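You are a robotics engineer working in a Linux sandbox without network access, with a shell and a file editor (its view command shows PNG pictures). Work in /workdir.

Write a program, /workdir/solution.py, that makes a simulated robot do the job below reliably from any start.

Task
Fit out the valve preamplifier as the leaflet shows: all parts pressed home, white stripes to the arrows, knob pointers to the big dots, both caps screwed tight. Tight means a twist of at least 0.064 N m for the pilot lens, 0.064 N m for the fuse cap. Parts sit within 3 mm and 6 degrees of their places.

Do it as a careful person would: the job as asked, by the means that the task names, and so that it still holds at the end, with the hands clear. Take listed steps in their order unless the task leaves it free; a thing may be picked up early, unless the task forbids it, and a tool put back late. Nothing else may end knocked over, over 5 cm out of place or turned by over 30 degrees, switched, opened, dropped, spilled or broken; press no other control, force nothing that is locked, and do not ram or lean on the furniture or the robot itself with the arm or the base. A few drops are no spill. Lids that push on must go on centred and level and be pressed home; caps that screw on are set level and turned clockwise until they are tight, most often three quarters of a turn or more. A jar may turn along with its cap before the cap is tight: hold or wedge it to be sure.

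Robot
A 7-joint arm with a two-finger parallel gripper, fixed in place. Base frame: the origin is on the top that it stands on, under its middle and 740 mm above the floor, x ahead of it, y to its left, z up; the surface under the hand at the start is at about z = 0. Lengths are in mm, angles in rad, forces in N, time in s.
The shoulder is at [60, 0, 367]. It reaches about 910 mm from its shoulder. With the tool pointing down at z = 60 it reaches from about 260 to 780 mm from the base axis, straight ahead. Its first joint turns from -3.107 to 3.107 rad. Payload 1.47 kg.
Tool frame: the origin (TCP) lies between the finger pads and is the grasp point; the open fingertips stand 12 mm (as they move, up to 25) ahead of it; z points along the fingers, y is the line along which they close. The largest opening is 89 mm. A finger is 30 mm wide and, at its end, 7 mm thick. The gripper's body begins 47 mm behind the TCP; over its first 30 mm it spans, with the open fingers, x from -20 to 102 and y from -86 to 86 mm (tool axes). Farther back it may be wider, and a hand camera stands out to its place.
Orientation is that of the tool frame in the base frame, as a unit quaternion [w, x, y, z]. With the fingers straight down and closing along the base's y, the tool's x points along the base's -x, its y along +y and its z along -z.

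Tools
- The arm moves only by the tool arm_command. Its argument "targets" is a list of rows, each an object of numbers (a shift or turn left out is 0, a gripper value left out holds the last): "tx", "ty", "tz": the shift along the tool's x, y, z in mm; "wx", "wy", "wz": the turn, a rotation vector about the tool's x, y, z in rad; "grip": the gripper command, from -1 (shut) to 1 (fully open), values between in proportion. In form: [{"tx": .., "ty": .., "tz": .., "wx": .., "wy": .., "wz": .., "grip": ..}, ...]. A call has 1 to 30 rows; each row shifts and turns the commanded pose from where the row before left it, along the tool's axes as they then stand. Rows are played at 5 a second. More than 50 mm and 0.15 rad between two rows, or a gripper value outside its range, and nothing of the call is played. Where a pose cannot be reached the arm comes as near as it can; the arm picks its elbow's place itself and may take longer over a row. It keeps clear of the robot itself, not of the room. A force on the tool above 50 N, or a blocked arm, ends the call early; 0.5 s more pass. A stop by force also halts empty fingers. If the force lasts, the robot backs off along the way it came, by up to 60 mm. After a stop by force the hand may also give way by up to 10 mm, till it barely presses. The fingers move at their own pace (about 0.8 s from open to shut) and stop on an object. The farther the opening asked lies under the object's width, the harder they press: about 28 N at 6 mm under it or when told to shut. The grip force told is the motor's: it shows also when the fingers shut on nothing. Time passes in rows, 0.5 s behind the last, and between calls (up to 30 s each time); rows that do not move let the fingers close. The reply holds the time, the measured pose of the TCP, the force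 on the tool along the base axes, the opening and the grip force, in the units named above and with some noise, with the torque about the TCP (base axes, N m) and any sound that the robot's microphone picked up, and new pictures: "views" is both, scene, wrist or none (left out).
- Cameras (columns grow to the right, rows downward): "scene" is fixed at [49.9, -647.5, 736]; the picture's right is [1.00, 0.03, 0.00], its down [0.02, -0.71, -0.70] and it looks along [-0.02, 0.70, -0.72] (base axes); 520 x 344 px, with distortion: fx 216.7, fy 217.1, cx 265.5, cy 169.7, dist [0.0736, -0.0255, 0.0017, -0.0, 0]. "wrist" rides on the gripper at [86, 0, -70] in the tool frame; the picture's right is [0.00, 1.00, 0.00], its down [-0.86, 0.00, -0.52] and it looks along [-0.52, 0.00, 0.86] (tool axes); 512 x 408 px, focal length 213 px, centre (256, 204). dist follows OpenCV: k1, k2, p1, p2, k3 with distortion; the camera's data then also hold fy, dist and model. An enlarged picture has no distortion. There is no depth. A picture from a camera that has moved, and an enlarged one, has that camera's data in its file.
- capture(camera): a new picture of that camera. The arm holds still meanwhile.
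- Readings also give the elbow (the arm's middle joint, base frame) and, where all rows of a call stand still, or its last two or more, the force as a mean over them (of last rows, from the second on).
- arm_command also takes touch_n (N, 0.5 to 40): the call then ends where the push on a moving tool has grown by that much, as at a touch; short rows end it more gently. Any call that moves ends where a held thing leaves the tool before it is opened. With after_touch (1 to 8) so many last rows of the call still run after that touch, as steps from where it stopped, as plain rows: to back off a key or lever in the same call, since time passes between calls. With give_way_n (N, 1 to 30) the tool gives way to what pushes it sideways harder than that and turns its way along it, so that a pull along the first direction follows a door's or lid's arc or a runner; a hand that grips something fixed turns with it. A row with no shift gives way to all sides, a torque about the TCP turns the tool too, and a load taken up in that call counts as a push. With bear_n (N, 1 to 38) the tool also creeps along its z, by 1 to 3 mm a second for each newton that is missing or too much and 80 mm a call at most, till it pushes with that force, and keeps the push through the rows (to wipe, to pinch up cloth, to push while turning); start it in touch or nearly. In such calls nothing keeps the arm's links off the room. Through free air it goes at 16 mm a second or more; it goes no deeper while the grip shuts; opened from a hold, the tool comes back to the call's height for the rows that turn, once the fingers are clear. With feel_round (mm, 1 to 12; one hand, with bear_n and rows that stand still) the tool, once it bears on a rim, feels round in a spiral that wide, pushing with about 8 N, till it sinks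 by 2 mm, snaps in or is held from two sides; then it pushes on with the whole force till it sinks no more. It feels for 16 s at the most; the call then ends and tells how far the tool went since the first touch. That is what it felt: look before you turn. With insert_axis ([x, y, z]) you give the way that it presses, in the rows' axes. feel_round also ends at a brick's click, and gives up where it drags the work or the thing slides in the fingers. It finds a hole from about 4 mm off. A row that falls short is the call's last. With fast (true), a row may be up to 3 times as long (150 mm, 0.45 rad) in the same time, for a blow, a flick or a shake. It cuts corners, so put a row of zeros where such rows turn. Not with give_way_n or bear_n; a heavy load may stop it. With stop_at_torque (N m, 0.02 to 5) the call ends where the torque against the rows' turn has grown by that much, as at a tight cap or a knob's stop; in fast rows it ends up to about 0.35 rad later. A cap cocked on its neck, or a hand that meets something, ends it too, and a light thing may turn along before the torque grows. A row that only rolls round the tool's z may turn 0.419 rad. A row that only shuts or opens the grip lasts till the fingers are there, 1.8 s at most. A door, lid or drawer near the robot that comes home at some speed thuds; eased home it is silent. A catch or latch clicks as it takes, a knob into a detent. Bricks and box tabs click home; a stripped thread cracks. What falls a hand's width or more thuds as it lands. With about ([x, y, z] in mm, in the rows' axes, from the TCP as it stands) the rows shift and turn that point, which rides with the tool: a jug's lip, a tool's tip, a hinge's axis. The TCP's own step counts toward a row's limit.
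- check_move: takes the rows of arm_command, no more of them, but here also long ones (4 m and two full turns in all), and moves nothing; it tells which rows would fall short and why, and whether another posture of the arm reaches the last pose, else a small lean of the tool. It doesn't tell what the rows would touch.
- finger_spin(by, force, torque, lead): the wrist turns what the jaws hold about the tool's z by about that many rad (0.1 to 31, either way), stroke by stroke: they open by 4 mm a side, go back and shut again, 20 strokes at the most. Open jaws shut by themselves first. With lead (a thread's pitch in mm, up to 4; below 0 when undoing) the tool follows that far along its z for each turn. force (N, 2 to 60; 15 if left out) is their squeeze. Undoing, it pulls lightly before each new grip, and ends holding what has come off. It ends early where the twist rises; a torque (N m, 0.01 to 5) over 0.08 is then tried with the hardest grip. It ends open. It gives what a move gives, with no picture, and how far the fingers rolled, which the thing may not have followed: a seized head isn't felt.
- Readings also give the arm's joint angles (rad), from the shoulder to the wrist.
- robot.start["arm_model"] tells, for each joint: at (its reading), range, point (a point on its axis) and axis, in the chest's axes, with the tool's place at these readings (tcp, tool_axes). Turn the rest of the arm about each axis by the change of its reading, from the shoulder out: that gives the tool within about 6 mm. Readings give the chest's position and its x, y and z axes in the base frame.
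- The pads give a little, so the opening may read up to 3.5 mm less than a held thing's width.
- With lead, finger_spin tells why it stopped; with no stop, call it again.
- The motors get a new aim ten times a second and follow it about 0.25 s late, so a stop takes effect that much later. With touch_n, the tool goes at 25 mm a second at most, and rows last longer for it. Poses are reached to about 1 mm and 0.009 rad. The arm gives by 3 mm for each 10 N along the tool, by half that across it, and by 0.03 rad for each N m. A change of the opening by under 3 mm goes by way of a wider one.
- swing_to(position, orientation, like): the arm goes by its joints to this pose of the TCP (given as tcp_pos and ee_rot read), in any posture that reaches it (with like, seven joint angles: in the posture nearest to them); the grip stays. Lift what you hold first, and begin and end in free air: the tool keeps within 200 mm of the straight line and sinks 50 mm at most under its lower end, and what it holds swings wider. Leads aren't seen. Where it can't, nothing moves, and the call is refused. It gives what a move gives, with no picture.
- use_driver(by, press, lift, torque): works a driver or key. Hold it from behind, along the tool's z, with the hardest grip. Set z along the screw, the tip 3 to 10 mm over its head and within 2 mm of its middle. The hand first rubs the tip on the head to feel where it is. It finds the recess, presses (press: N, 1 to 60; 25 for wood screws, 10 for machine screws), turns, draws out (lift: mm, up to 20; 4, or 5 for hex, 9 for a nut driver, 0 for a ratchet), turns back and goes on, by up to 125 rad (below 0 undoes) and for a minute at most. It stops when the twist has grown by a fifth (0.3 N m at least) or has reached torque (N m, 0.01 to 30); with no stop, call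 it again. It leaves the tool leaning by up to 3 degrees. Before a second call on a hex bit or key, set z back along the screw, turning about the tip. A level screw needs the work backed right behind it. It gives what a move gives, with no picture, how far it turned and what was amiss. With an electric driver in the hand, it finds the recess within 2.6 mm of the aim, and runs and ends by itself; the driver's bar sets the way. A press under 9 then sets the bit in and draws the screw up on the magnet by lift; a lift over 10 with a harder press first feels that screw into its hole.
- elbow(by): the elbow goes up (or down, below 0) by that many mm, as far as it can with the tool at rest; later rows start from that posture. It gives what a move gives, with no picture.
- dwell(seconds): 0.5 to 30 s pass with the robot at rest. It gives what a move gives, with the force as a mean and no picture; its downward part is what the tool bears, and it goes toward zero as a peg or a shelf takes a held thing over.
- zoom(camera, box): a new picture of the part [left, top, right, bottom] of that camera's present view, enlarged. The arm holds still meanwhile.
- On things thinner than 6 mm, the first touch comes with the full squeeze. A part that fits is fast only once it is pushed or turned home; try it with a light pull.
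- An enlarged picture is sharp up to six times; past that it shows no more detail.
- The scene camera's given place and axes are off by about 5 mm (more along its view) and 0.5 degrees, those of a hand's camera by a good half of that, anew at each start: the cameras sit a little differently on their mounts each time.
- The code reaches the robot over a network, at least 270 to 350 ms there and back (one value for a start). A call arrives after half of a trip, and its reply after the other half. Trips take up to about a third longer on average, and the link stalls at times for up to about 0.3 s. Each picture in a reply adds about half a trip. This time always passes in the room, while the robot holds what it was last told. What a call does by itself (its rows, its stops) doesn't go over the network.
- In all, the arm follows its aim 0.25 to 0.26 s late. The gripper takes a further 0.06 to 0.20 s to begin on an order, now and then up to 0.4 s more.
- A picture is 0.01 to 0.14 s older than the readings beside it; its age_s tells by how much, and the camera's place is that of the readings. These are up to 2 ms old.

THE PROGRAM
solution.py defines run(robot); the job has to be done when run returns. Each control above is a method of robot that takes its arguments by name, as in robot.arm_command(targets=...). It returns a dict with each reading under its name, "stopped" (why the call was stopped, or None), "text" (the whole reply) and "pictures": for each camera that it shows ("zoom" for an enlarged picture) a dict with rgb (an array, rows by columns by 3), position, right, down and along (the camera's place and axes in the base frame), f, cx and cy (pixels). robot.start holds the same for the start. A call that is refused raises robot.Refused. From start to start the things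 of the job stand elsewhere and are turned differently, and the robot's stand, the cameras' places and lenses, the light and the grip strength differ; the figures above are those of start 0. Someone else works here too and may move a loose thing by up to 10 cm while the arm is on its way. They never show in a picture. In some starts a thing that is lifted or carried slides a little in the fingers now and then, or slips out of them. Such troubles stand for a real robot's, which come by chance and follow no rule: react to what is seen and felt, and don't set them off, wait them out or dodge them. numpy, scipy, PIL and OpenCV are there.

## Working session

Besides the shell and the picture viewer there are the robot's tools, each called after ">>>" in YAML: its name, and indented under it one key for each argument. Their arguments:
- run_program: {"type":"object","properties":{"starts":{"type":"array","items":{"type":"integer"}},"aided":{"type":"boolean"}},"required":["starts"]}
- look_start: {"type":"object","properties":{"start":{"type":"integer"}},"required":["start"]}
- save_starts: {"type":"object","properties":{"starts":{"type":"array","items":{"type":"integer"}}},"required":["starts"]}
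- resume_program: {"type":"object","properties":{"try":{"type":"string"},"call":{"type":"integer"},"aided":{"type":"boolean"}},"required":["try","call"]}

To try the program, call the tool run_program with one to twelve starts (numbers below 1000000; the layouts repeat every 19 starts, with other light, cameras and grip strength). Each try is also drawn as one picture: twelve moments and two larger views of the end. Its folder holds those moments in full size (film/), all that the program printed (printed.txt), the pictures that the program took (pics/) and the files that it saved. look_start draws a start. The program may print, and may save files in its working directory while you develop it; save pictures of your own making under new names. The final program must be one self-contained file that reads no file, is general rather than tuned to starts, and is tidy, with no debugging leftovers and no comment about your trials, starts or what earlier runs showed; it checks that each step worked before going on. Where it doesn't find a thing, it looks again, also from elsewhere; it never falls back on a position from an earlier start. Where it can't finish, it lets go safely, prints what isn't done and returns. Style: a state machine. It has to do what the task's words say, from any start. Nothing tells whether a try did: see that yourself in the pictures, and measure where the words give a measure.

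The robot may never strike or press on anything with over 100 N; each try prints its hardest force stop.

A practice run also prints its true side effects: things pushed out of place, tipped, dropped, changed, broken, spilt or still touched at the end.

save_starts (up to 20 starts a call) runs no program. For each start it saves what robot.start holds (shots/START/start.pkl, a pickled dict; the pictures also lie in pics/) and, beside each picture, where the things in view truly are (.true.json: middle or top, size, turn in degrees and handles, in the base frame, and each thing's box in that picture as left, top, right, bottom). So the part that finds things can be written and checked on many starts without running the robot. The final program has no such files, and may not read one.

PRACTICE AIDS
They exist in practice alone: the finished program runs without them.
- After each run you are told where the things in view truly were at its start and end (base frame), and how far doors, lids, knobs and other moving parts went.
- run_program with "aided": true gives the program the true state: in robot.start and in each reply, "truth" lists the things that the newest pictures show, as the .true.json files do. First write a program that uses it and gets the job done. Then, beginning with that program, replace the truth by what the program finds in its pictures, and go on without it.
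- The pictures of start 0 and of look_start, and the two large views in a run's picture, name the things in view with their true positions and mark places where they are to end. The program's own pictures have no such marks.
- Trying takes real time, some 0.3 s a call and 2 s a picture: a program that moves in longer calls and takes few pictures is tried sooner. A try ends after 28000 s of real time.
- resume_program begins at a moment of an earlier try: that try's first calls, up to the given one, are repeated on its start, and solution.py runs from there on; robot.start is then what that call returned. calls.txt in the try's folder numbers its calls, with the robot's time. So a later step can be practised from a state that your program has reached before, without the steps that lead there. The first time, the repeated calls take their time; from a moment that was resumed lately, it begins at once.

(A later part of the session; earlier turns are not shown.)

>>> run_program:
  starts: [226,245,215,220,218,221,211,209,224,214]
  aided: true

```text
start 226: the program ran to its end; ended at 739 s after 407 calls; force stops 0; side effects: none; picture: runs/030_start226/film.png
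truly, at the start (base frame, mm): preamplifier chassis middle [138.0, 377.0, 56.0], turned 13.0 degrees; cartridge fuse middle [186.0, 191.0, 16.0], turned 71.0 degrees; short glass valve middle [403.0, 704.0, 39.0], turned 67.0 degrees; short glass valve middle [77.0, 561.0, 39.0], turned -102.0 degrees; short glass valve middle [341.0, 567.0, 24.0], turned -160.0 degrees; tall glass valve middle [445.0, 469.0, 19.0], turned -150.0 degrees; tall glass valve middle [267.0, 560.0, 18.0], turned -90.0 degrees; rectifier glass valve middle [483.0, 681.0, 47.0], turned 107.0 degrees; input transformer middle [404.0, 609.0, 35.0], turned -11.0 degrees; output transformer middle [367.0, 479.0, 35.0], turned 102.0 degrees; valve shield middle [434.0, 257.0, 43.0], turned -56.0 degrees; valve shield middle [384.0, 130.0, 43.0], turned -144.0 degrees; valve shield middle [275.0, 72.0, 43.0], turned -143.0 degrees; pointer knob middle [360.0, -25.0, 10.0], turned 173.0 degrees; pointer knob middle [288.0, -20.0, 10.0], turned -51.0 degrees; pointer knob middle [469.0, 121.0, 10.0], turned 135.0 degrees
truly, at the end (base frame, mm): preamplifier chassis middle [138.0, 377.0, 56.0], turned 13.0 degrees; cartridge fuse middle [186.0, 191.0, 16.0], turned 71.0 degrees; short glass valve middle [403.0, 704.0, 39.0], turned 67.0 degrees; short glass valve middle [74.0, 368.0, 95.0], turned 12.0 degrees; short glass valve middle [341.0, 567.0, 24.0], turned -160.0 degrees; tall glass valve middle [-3.0, 416.0, 109.0], turned 14.0 degrees; tall glass valve middle [267.0, 560.0, 18.0], turned -91.0 degrees; rectifier glass valve middle [483.0, 681.0, 47.0], turned 107.0 degrees; input transformer middle [12.0, 354.0, 91.0], turned 10.0 degrees; output transformer middle [367.0, 479.0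, 35.0], turned 102.0 degrees; valve shield middle [434.0, 257.0, 43.0], turned -56.0 degrees; valve shield middle [384.0, 130.0, 43.0], turned -144.0 degrees; valve shield middle [74.0, 368.0, 97.0], turned 160.0 degrees; pointer knob middle [74.0, 294.0, 66.0], turned 12.0 degrees; pointer knob middle [288.0, -20.0, 10.0], turned -51.0 degrees; pointer knob middle [469.0, 121.0, 10.0], turned 135.0 degrees
fitted 7 t 739.3 cpu 140 MB 225

start 245: the program ran to its end; ended at 833 s after 440 calls; force stops 0; side effects: none; picture: runs/030_start245/film.png
truly, at the start (base frame, mm): preamplifier chassis middle [138.0, 377.0, 56.0], turned 13.0 degrees; short glass valve middle [403.0, 704.0, 39.0], turned 67.0 degrees; short glass valve middle [77.0, 561.0, 39.0], turned -102.0 degrees; short glass valve middle [341.0, 567.0, 24.0], turned -160.0 degrees; tall glass valve middle [445.0, 469.0, 19.0], turned -150.0 degrees; tall glass valve middle [267.0, 560.0, 18.0], turned -90.0 degrees; rectifier glass valve middle [483.0, 681.0, 47.0], turned 107.0 degrees; input transformer middle [404.0, 609.0, 35.0], turned -11.0 degrees; output transformer middle [367.0, 479.0, 35.0], turned 102.0 degrees; valve shield middle [434.0, 257.0, 43.0], turned -56.0 degrees; valve shield middle [384.0, 130.0, 43.0], turned -144.0 degrees; valve shield middle [275.0, 72.0, 43.0], turned -143.0 degrees; pointer knob middle [360.0, -25.0, 10.0], turned 173.0 degrees; pointer knob middle [288.0, -20.0, 10.0], turned -51.0 degrees; pointer knob middle [469.0, 121.0, 10.0], turned 135.0 degrees; pointer knob middle [532.0, 90.0, 10.0], turned -8.0 degrees
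truly, at the end (base frame, mm): preamplifier chassis middle [138.0, 377.0, 56.0], turned 13.0 degrees; short glass valve middle [403.0, 704.0, 39.0], turned 67.0 degrees; short glass valve middle [74.0, 368.0, 95.0], turned 14.0 degrees; short glass valve middle [341.0, 567.0, 24.0], turned -160.0 degrees; tall glass valve middle [-3.0, 416.0, 109.0], turned 13.0 degrees; tall glass valve middle [267.0, 560.0, 18.0], turned -91.0 degrees; rectifier glass valve middle [483.0, 681.0, 47.0], turned 107.0 degrees; input transformer middle [12.0, 354.0, 91.0], turned 14.0 degrees; output transformer middle [367.0, 479.0, 35.0], turned 102.0 degrees; valve shield middle [434.0, 257.0, 43.0], turned -56.0 degrees; valve shield middle [384.0, 130.0, 43.0], turned -144.0 degrees; valve shield middle [74.0, 368.0, 97.0], turned 177.0 degrees; pointer knob middle [74.0, 294.0, 66.0], turned 12.0 degrees; pointer knob middle [288.0, -20.0, 10.0], turned -51.0 degrees; pointer knob middle [469.0, 121.0, 10.0], turned 135.0 degrees; pointer knob middle [532.0, 90.0, 10.0], turned -8.0 degrees
fitted 7 t 833.0 cpu 152 MB 231

start 215: the program ran to its end; ended at 1798 s after 825 calls; force stops 0; side effects: none; picture: runs/030_start215/film.png
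truly, at the start (base frame, mm): preamplifier chassis middle [208.0, 288.0, 56.0], turned -3.0 degrees; cartridge fuse middle [189.0, 120.0, 16.0], turned 85.0 degrees; short glass valve middle [128.0, 435.0, 39.0], turned 152.0 degrees; short glass valve middle [194.0, 690.0, 39.0], turned 56.0 degrees; short glass valve middle [18.0, 617.0, 39.0], turned 60.0 degrees; tall glass valve middle [397.0, 663.0, 19.0], turned -170.0 degrees; tall glass valve middle [370.0, 734.0, 20.0], turned -36.0 degrees; rectifier glass valve middle [275.0, 435.0, 47.0], turned 137.0 degrees; input transformer middle [426.0, 384.0, 35.0], turned -68.0 degrees; output transformer middle [105.0, 548.0, 35.0], turned 132.0 degrees; valve shield middle [389.0, 77.0, 43.0], turned -140.0 degrees; valve shield middle [422.0, 148.0, 43.0], turned 156.0 degrees; valve shield middle [258.0, 126.0, 43.0], turned -26.0 degrees; pointer knob middle [429.0, 291.0, 10.0], turned -84.0 degrees; pointer knob middle [399.0, -55.0, 10.0], turned -154.0 degrees; pointer knob middle [416.0, 220.0, 10.0], turned -80.0 degrees
truly, at the end (base frame, mm): preamplifier chassis middle [199.0, 305.0, 56.0], turned -6.0 degrees; short glass valve middle [128.0, 435.0, 39.0], turned 152.0 degrees; short glass valve middle [194.0, 690.0, 39.0], turned 56.0 degrees; short glass valve middle [18.0, 617.0, 39.0], turned 60.0 degrees; tall glass valve middle [397.0, 663.0, 19.0], turned -170.0 degrees; tall glass valve middle [370.0, 734.0, 20.0], turned -36.0 degrees; rectifier glass valve middle [275.0, 435.0, 47.0], turned 137.0 degrees; input transformer middle [72.0, 325.0, 91.0], turned -8.0 degrees; output transformer middle [105.0, 548.0, 35.0], turned 132.0 degrees; valve shield middle [389.0, 77.0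, 43.0], turned -140.0 degrees; valve shield middle [422.0, 148.0, 43.0], turned 156.0 degrees; valve shield middle [258.0, 126.0, 43.0], turned -26.0 degrees; pointer knob middle [559.0, -232.0, 10.0], turned -28.0 degrees; pointer knob middle [399.0, -55.0, 10.0], turned -154.0 degrees; pointer knob middle [416.0, 220.0, 10.0], turned -80.0 degrees; pointer knob middle [111.0, 248.0, 67.0], turned -6.0 degrees
fitted 5 t 1798.2 cpu 663 MB 230

start 220: the program ran to its end; ended at 772 s after 370 calls; force stops 0; side effects: none; picture: runs/030_start220/film.png
truly, at the start (base frame, mm): preamplifier chassis middle [258.0, 298.0, 56.0], turned -93.0 degrees; short glass valve middle [-4.0, 377.0, 39.0], turned 32.0 degrees; short glass valve middle [88.0, 667.0, 39.0], turned 171.0 degrees; short glass valve middle [456.0, 649.0, 39.0], turned 112.0 degrees; tall glass valve middle [338.0, 635.0, 59.0], turned -110.0 degrees; tall glass valve middle [111.0, 514.0, 18.0], turned -76.0 degrees; rectifier glass valve middle [438.0, 447.0, 47.0], turned -152.0 degrees; input transformer middle [23.0, 599.0, 35.0], turned -23.0 degrees; output transformer middle [509.0, 552.0, 35.0], turned -122.0 degrees; valve shield middle [508.0, 14.0, 43.0], turned 172.0 degrees; valve shield middle [437.0, 86.0, 43.0], turned 113.0 degrees; valve shield middle [374.0, -170.0, 43.0], turned 48.0 degrees; pointer knob middle [404.0, 228.0, 10.0], turned 65.0 degrees; pointer knob middle [436.0, 301.0, 10.0], turned -116.0 degrees; pointer knob middle [314.0, 89.0, 10.0], turned 138.0 degrees; pointer knob middle [455.0, -127.0, 10.0], turned -125.0 degrees
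truly, at the end (base frame, mm): preamplifier chassis middle [271.0, 297.0, 56.0], turned -90.0 degrees; short glass valve middle [-4.0, 377.0, 39.0], turned 32.0 degrees; short glass valve middle [456.0, 649.0, 39.0], turned 112.0 degrees; tall glass valve middle [338.0, 635.0, 59.0], turned -110.0 degrees; tall glass valve middle [111.0, 514.0, 18.0], turned -76.0 degrees; rectifier glass valve middle [438.0, 447.0, 47.0], turned -152.0 degrees; output transformer middle [277.0, 169.0, 91.0], turned -90.0 degrees; valve shield middle [508.0, 14.0, 43.0], turned 172.0 degrees; valve shield middle [437.0, 86.0, 43.0], turned 113.0 degrees; valve shield middle [374.0, -170.0, 43.0], turned 48.0 degrees; pointer knob middle [205.0, 217.0, 66.0], turned -90.0 degrees; pointer knob middle [436.0, 301.0, 10.0], turned -116.0 degrees; pointer knob middle [314.0, 89.0, 10.0], turned 138.0 degrees; pointer knob middle [455.0, -127.0, 10.0], turned -125.0 degrees; pilot bulb middle [241.0, 65.0, 14.0], turned 78.0 degrees; pilot lens middle [206.0, 433.0, 74.0], turned 7.0 degrees
fitted 5 t 772.3 cpu 136 MB 230

start 218: the program ran to its end; ended at 833 s after 398 calls; force stops 1, the hardest at 50 N; side effects: none; picture: runs/030_start218/film.png
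truly, at the start (base frame, mm): preamplifier chassis middle [335.0, -208.0, 56.0], turned 180.0 degrees; short glass valve middle [693.0, -393.0, 39.0], turned 62.0 degrees; short glass valve middle [635.0, -360.0, 39.0], turned -106.0 degrees; short glass valve middle [450.0, -379.0, 39.0], turned -121.0 degrees; tall glass valve middle [737.0, -292.0, 19.0], turned -4.0 degrees; tall glass valve middle [580.0, -395.0, 19.0], turned 0.0 degrees; rectifier glass valve middle [377.0, -371.0, 47.0], turned 154.0 degrees; input transformer middle [590.0, -12.0, 35.0], turned -50.0 degrees; output transformer middle [484.0, -34.0, 35.0], turned -91.0 degrees; valve shield middle [211.0, -39.0, 43.0], turned -79.0 degrees; valve shield middle [197.0, -376.0, 43.0], turned 32.0 degrees; valve shield middle [44.0, -317.0, 43.0], turned 83.0 degrees; pointer knob middle [-76.0, -489.0, 10.0], turned 153.0 degrees; pointer knob middle [338.0, -61.0, 10.0], turned -159.0 degrees; pointer knob middle [64.0, -258.0, 10.0], turned 101.0 degrees; pointer knob middle [135.0, -189.0, 10.0], turned -82.0 degrees
truly, at the end (base frame, mm): preamplifier chassis middle [335.0, -208.0, 56.0], turned 180.0 degrees; short glass valve middle [693.0, -393.0, 39.0], turned 62.0 degrees; short glass valve middle [635.0, -360.0, 39.0], turned -106.0 degrees; short glass valve middle [450.0, -379.0, 39.0], turned -121.0 degrees; tall glass valve middle [737.0, -292.0, 19.0], turned -4.0 degrees; tall glass valve middle [580.0, -395.0, 19.0], turned 0.0 degrees; rectifier glass valve middle [377.0, -371.0, 47.0], turned 154.0 degrees; input transformer middle [463.0, -214.0, 91.0], turned -178.0 degrees; output transformer middle [207.0, -213.0, 91.0], turned 180.0 degrees; valve shield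 middle [211.0, -39.0, 43.0], turned -79.0 degrees; valve shield middle [197.0, -376.0, 43.0], turned 32.0 degrees; valve shield middle [44.0, -317.0, 43.0], turned 83.0 degrees; pointer knob middle [-76.0, -489.0, 10.0], turned 153.0 degrees; pointer knob middle [338.0, -61.0, 10.0], turned -159.0 degrees; pointer knob middle [64.0, -258.0, 10.0], turned 101.0 degrees; pointer knob middle [135.0, -189.0, 10.0], turned -82.0 degrees
fitted 5 t 832.4 cpu 133 MB 225

start 221: the program ran to its end; ended at 801 s after 400 calls; force stops 0; side effects: none; picture: runs/030_start221/film.png
truly, at the start (base frame, mm): preamplifier chassis middle [275.0, 190.0, 56.0], turned -90.0 degrees; short glass valve middle [72.0, 346.0, 39.0], turned 28.0 degrees; short glass valve middle [112.0, 614.0, 39.0], turned 40.0 degrees; short glass valve middle [420.0, 590.0, 39.0], turned -84.0 degrees; tall glass valve middle [194.0, 635.0, 21.0], turned 24.0 degrees; tall glass valve middle [150.0, 398.0, 19.0], turned 5.0 degrees; rectifier glass valve middle [413.0, 482.0, 47.0], turned -63.0 degrees; input transformer middle [431.0, 331.0, 35.0], turned 70.0 degrees; output transformer middle [503.0, 448.0, 35.0], turned 148.0 degrees; valve shield middle [322.0, -46.0, 43.0], turned -164.0 degrees; valve shield middle [423.0, 224.0, 43.0], turned 71.0 degrees; valve shield middle [379.0, -189.0, 43.0], turned 113.0 degrees; pointer knob middle [414.0, 41.0, 10.0], turned -76.0 degrees; pointer knob middle [427.0, -40.0, 10.0], turned -175.0 degrees; pointer knob middle [390.0, -100.0, 10.0], turned 94.0 degrees; pointer knob middle [211.0, -204.0, 10.0], turned 32.0 degrees
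truly, at the end (base frame, mm): preamplifier chassis middle [275.0, 190.0, 56.0], turned -90.0 degrees; short glass valve middle [72.0, 346.0, 39.0], turned 28.0 degrees; short glass valve middle [112.0, 614.0, 39.0], turned 40.0 degrees; short glass valve middle [420.0, 590.0, 39.0], turned -84.0 degrees; tall glass valve middle [194.0, 635.0, 21.0], turned 24.0 degrees; tall glass valve middle [150.0, 398.0, 19.0], turned 5.0 degrees; rectifier glass valve middle [413.0, 482.0, 47.0], turned -63.0 degrees; input transformer middle [431.0, 331.0, 35.0], turned 70.0 degrees; output transformer middle [281.0, 62.0, 91.0], turned -89.0 degrees; valve shield middle [322.0, -46.0, 43.0], turned -164.0 degrees; valve shield middle [423.0, 224.0, 43.0], turned 71.0 degrees; valve shield middle [379.0, -189.0, 43.0], turned 113.0 degrees; pointer knob middle [414.0, 41.0, 10.0], turned -76.0 degrees; pointer knob middle [427.0, -40.0, 10.0], turned -175.0 degrees; pointer knob middle [390.0, -100.0, 10.0], turned 94.0 degrees; pointer knob middle [211.0, -204.0, 10.0], turned 32.0 degrees
fitted 4 t 800.7 cpu 150 MB 237

start 211: the program ran to its end; ended at 600 s after 327 calls; force stops 0; side effects: none; picture: runs/030_start211/film.png
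truly, at the start (base frame, mm): preamplifier chassis middle [255.0, 355.0, 56.0], turned -92.0 degrees; short glass valve middle [151.0, 684.0, 39.0], turned -158.0 degrees; short glass valve middle [441.0, 584.0, 39.0], turned -23.0 degrees; short glass valve middle [102.0, 485.0, 39.0], turned 177.0 degrees; tall glass valve middle [447.0, 499.0, 19.0], turned -176.0 degrees; tall glass valve middle [112.0, 587.0, 19.0], turned -46.0 degrees; rectifier glass valve middle [-1.0, 579.0, 47.0], turned 149.0 degrees; input transformer middle [485.0, 654.0, 35.0], turned -73.0 degrees; output transformer middle [470.0, 719.0, 35.0], turned -148.0 degrees; valve shield middle [423.0, 395.0, 43.0], turned -165.0 degrees; valve shield middle [389.0, 14.0, 43.0], turned -49.0 degrees; valve shield middle [524.0, 9.0, 43.0], turned 132.0 degrees; pointer knob middle [326.0, -70.0, 10.0], turned 81.0 degrees; pointer knob middle [46.0, 383.0, 10.0], turned -14.0 degrees; pointer knob middle [345.0, 148.0, 10.0], turned 49.0 degrees; pointer knob middle [393.0, 275.0, 10.0], turned 85.0 degrees
truly, at the end (base frame, mm): preamplifier chassis middle [266.0, 354.0, 56.0], turned -89.0 degrees; short glass valve middle [151.0, 684.0, 39.0], turned -158.0 degrees; short glass valve middle [441.0, 584.0, 39.0], turned -23.0 degrees; short glass valve middle [102.0, 485.0, 39.0], turned 177.0 degrees; tall glass valve middle [447.0, 499.0, 19.0], turned -176.0 degrees; tall glass valve middle [112.0, 587.0, 19.0], turned -46.0 degrees; rectifier glass valve middle [-1.0, 579.0, 47.0], turned 149.0 degrees; input transformer middle [485.0, 654.0, 35.0], turned -73.0 degrees; output transformer middle [274.0, 226.0, 91.0], turned -90.0 degrees; valve shield middle [423.0, 395.0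, 43.0], turned -165.0 degrees; valve shield middle [389.0, 14.0, 43.0], turned -49.0 degrees; valve shield middle [524.0, 9.0, 43.0], turned 132.0 degrees; pointer knob middle [326.0, -70.0, 10.0], turned 81.0 degrees; pointer knob middle [46.0, 383.0, 10.0], turned -14.0 degrees; pointer knob middle [345.0, 148.0, 10.0], turned 49.0 degrees; pointer knob middle [201.0, 272.0, 66.0], turned -89.0 degrees
fitted 4 t 600.0 cpu 118 MB 226

start 209: the program ran to its end; ended at 1138 s after 591 calls; force stops 0; side effects: none; picture: runs/030_start209/film.png
truly, at the start (base frame, mm): preamplifier chassis middle [437.0, 162.0, 56.0], turned 137.0 degrees; short glass valve middle [801.0, 371.0, 15.0], turned -37.0 degrees; short glass valve middle [491.0, 317.0, 15.0], turned 47.0 degrees; short glass valve middle [712.0, 89.0, 39.0], turned 74.0 degrees; tall glass valve middle [854.0, 274.0, 19.0], turned 178.0 degrees; tall glass valve middle [795.0, 200.0, 18.0], turned 0.0 degrees; rectifier glass valve middle [649.0, 70.0, 47.0], turned -49.0 degrees; input transformer middle [741.0, 426.0, 18.0], turned -50.0 degrees; output transformer middle [439.0, 375.0, 35.0], turned 67.0 degrees; valve shield middle [576.0, -30.0, 43.0], turned -89.0 degrees; valve shield middle [309.0, -283.0, 43.0], turned -78.0 degrees; valve shield middle [67.0, -170.0, 43.0], turned -156.0 degrees; pointer knob middle [413.0, -121.0, 10.0], turned 43.0 degrees; pointer knob middle [327.0, -31.0, 10.0], turned 176.0 degrees; pointer knob middle [335.0, -218.0, 10.0], turned -42.0 degrees; pointer knob middle [421.0, -188.0, 10.0], turned 96.0 degrees
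truly, at the end (base frame, mm): preamplifier chassis middle [437.0, 162.0, 56.0], turned 137.0 degrees; short glass valve middle [386.0, 201.0, 95.0], turned 137.0 degrees; short glass valve middle [433.0, 158.0, 95.0], turned 136.0 degrees; short glass valve middle [480.0, 115.0, 95.0], turned 137.0 degrees; tall glass valve middle [434.0, 70.0, 109.0], turned 137.0 degrees; tall glass valve middle [484.0, 24.0, 109.0], turned 135.0 degrees; rectifier glass valve middle [384.0, 116.0, 103.0], turned 140.0 degrees; input transformer middle [527.0, 71.0, 91.0], turned 137.0 degrees; output transformer middle [338.0, 244.0, 91.0], turned 138.0 degrees; valve shield middle [576.0, -30.0, 43.0], turned -89.0 degrees; valve shield middle [309.0, -283.0, 43.0], turned -78.0 degrees; valve shield middle [67.0, -170.0, 43.0], turned -156.0 degrees; pointer knob middle [413.0, -121.0, 10.0], turned 43.0 degrees; pointer knob middle [327.0, -31.0, 10.0], turned 176.0 degrees; pointer knob middle [335.0, -218.0, 10.0], turned -42.0 degrees; pointer knob middle [421.0, -188.0, 10.0], turned 96.0 degrees
fitted 8 t 1137.9 cpu 330 MB 230

start 224: the program ran to its end; ended at 1103 s after 609 calls; force stops 0; side effects: none; picture: runs/030_start224/film.png
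truly, at the start (base frame, mm): preamplifier chassis middle [390.0, -275.0, 56.0], turned 180.0 degrees; short glass valve middle [633.0, -18.0, 39.0], turned 127.0 degrees; short glass valve middle [603.0, -122.0, 39.0], turned 116.0 degrees; short glass valve middle [371.0, -70.0, 39.0], turned -172.0 degrees; tall glass valve middle [695.0, -398.0, 19.0], turned -76.0 degrees; tall glass valve middle [448.0, -47.0, 19.0], turned 126.0 degrees; rectifier glass valve middle [702.0, -489.0, 47.0], turned -75.0 degrees; input transformer middle [760.0, -122.0, 35.0], turned -139.0 degrees; output transformer middle [594.0, -426.0, 18.0], turned -3.0 degrees; valve shield middle [-17.0, -386.0, 43.0], turned -177.0 degrees; valve shield middle [59.0, -461.0, 43.0], turned 101.0 degrees; valve shield middle [65.0, -206.0, 43.0], turned -118.0 degrees; pointer knob middle [-14.0, -454.0, 10.0], turned -142.0 degrees; pointer knob middle [186.0, -364.0, 10.0], turned -161.0 degrees; pointer knob middle [151.0, -482.0, 10.0], turned 98.0 degrees; pointer knob middle [402.0, -417.0, 10.0], turned 180.0 degrees
truly, at the end (base frame, mm): preamplifier chassis middle [390.0, -275.0, 56.0], turned -180.0 degrees; short glass valve middle [454.0, -281.0, 95.0], turned 179.0 degrees; short glass valve middle [390.0, -281.0, 95.0], turned -179.0 degrees; short glass valve middle [326.0, -281.0, 95.0], turned 179.0 degrees; tall glass valve middle [450.0, -345.0, 109.0], turned -180.0 degrees; tall glass valve middle [518.0, -345.0, 109.0], turned -180.0 degrees; rectifier glass valve middle [382.0, -345.0, 103.0], turned 180.0 degrees; input transformer middle [518.0, -281.0, 91.0], turned 179.0 degrees; output transformer middle [262.0, -281.0, 91.0], turned 179.0 degrees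; valve shield middle [-17.0, -386.0, 43.0], turned -177.0 degrees; valve shield middle [59.0, -461.0, 43.0], turned 101.0 degrees; valve shield middle [65.0, -206.0, 43.0], turned -118.0 degrees; pointer knob middle [-14.0, -454.0, 10.0], turned -142.0 degrees; pointer knob middle [186.0, -364.0, 10.0], turned -161.0 degrees; pointer knob middle [151.0, -482.0, 10.0], turned 98.0 degrees; pointer knob middle [402.0, -417.0, 10.0], turned 180.0 degrees
fitted 8 t 1102.5 cpu 267 MB 221

start 214: the program ran to its end; ended at 1029 s after 426 calls; force stops 0; side effects: none; picture: runs/030_start214/film.png
truly, at the start (base frame, mm): preamplifier chassis middle [390.0, -275.0, 56.0], turned 180.0 degrees; short glass valve middle [791.0, -371.0, 39.0], turned 142.0 degrees; short glass valve middle [464.0, -116.0, 39.0], turned -165.0 degrees; short glass valve middle [580.0, -95.0, 39.0], turned -106.0 degrees; tall glass valve middle [636.0, -484.0, 18.0], turned 33.0 degrees; tall glass valve middle [429.0, -449.0, 19.0], turned 83.0 degrees; rectifier glass valve middle [726.0, -490.0, 16.0], turned -108.0 degrees; input transformer middle [383.0, -88.0, 35.0], turned -14.0 degrees; output transformer middle [572.0, -24.0, 35.0], turned -155.0 degrees; valve shield middle [97.0, -516.0, 43.0], turned -69.0 degrees; valve shield middle [108.0, -380.0, 43.0], turned -7.0 degrees; valve shield middle [23.0, -187.0, 43.0], turned -125.0 degrees; pointer knob middle [182.0, -363.0, 10.0], turned -119.0 degrees; pointer knob middle [318.0, -103.0, 10.0], turned -34.0 degrees; pointer knob middle [312.0, -445.0, 10.0], turned 180.0 degrees; pointer knob middle [11.0, -253.0, 10.0], turned -36.0 degrees
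truly, at the end (base frame, mm): preamplifier chassis middle [390.0, -275.0, 56.0], turned -180.0 degrees; cartridge fuse middle [187.0, -94.0, 3.0], turned -106.0 degrees; short glass valve middle [791.0, -371.0, 39.0], turned 142.0 degrees; short glass valve middle [464.0, -116.0, 39.0], turned -165.0 degrees; short glass valve middle [580.0, -95.0, 39.0], turned -106.0 degrees; tall glass valve middle [636.0, -484.0, 18.0], turned 33.0 degrees; tall glass valve middle [429.0, -449.0, 19.0], turned 83.0 degrees; rectifier glass valve middle [726.0, -490.0, 16.0], turned -108.0 degrees; input transformer middle [383.0, -88.0, 35.0], turned -14.0 degrees; output transformer middle [572.0, -24.0, 35.0], turned -155.0 degrees; valve shield middle [97.0, -516.0, 43.0], turned -69.0 degrees; valve shield middle [108.0, -380.0, 43.0], turned -7.0 degrees; valve shield middle [23.0, -187.0, 43.0], turned -125.0 degrees; pointer knob middle [182.0, -363.0, 10.0], turned -119.0 degrees; pointer knob middle [318.0, -103.0, 10.0], turned -34.0 degrees; pointer knob middle [312.0, -445.0, 10.0], turned 180.0 degrees
fitted 1 t 1028.8 cpu 487 MB 218
```

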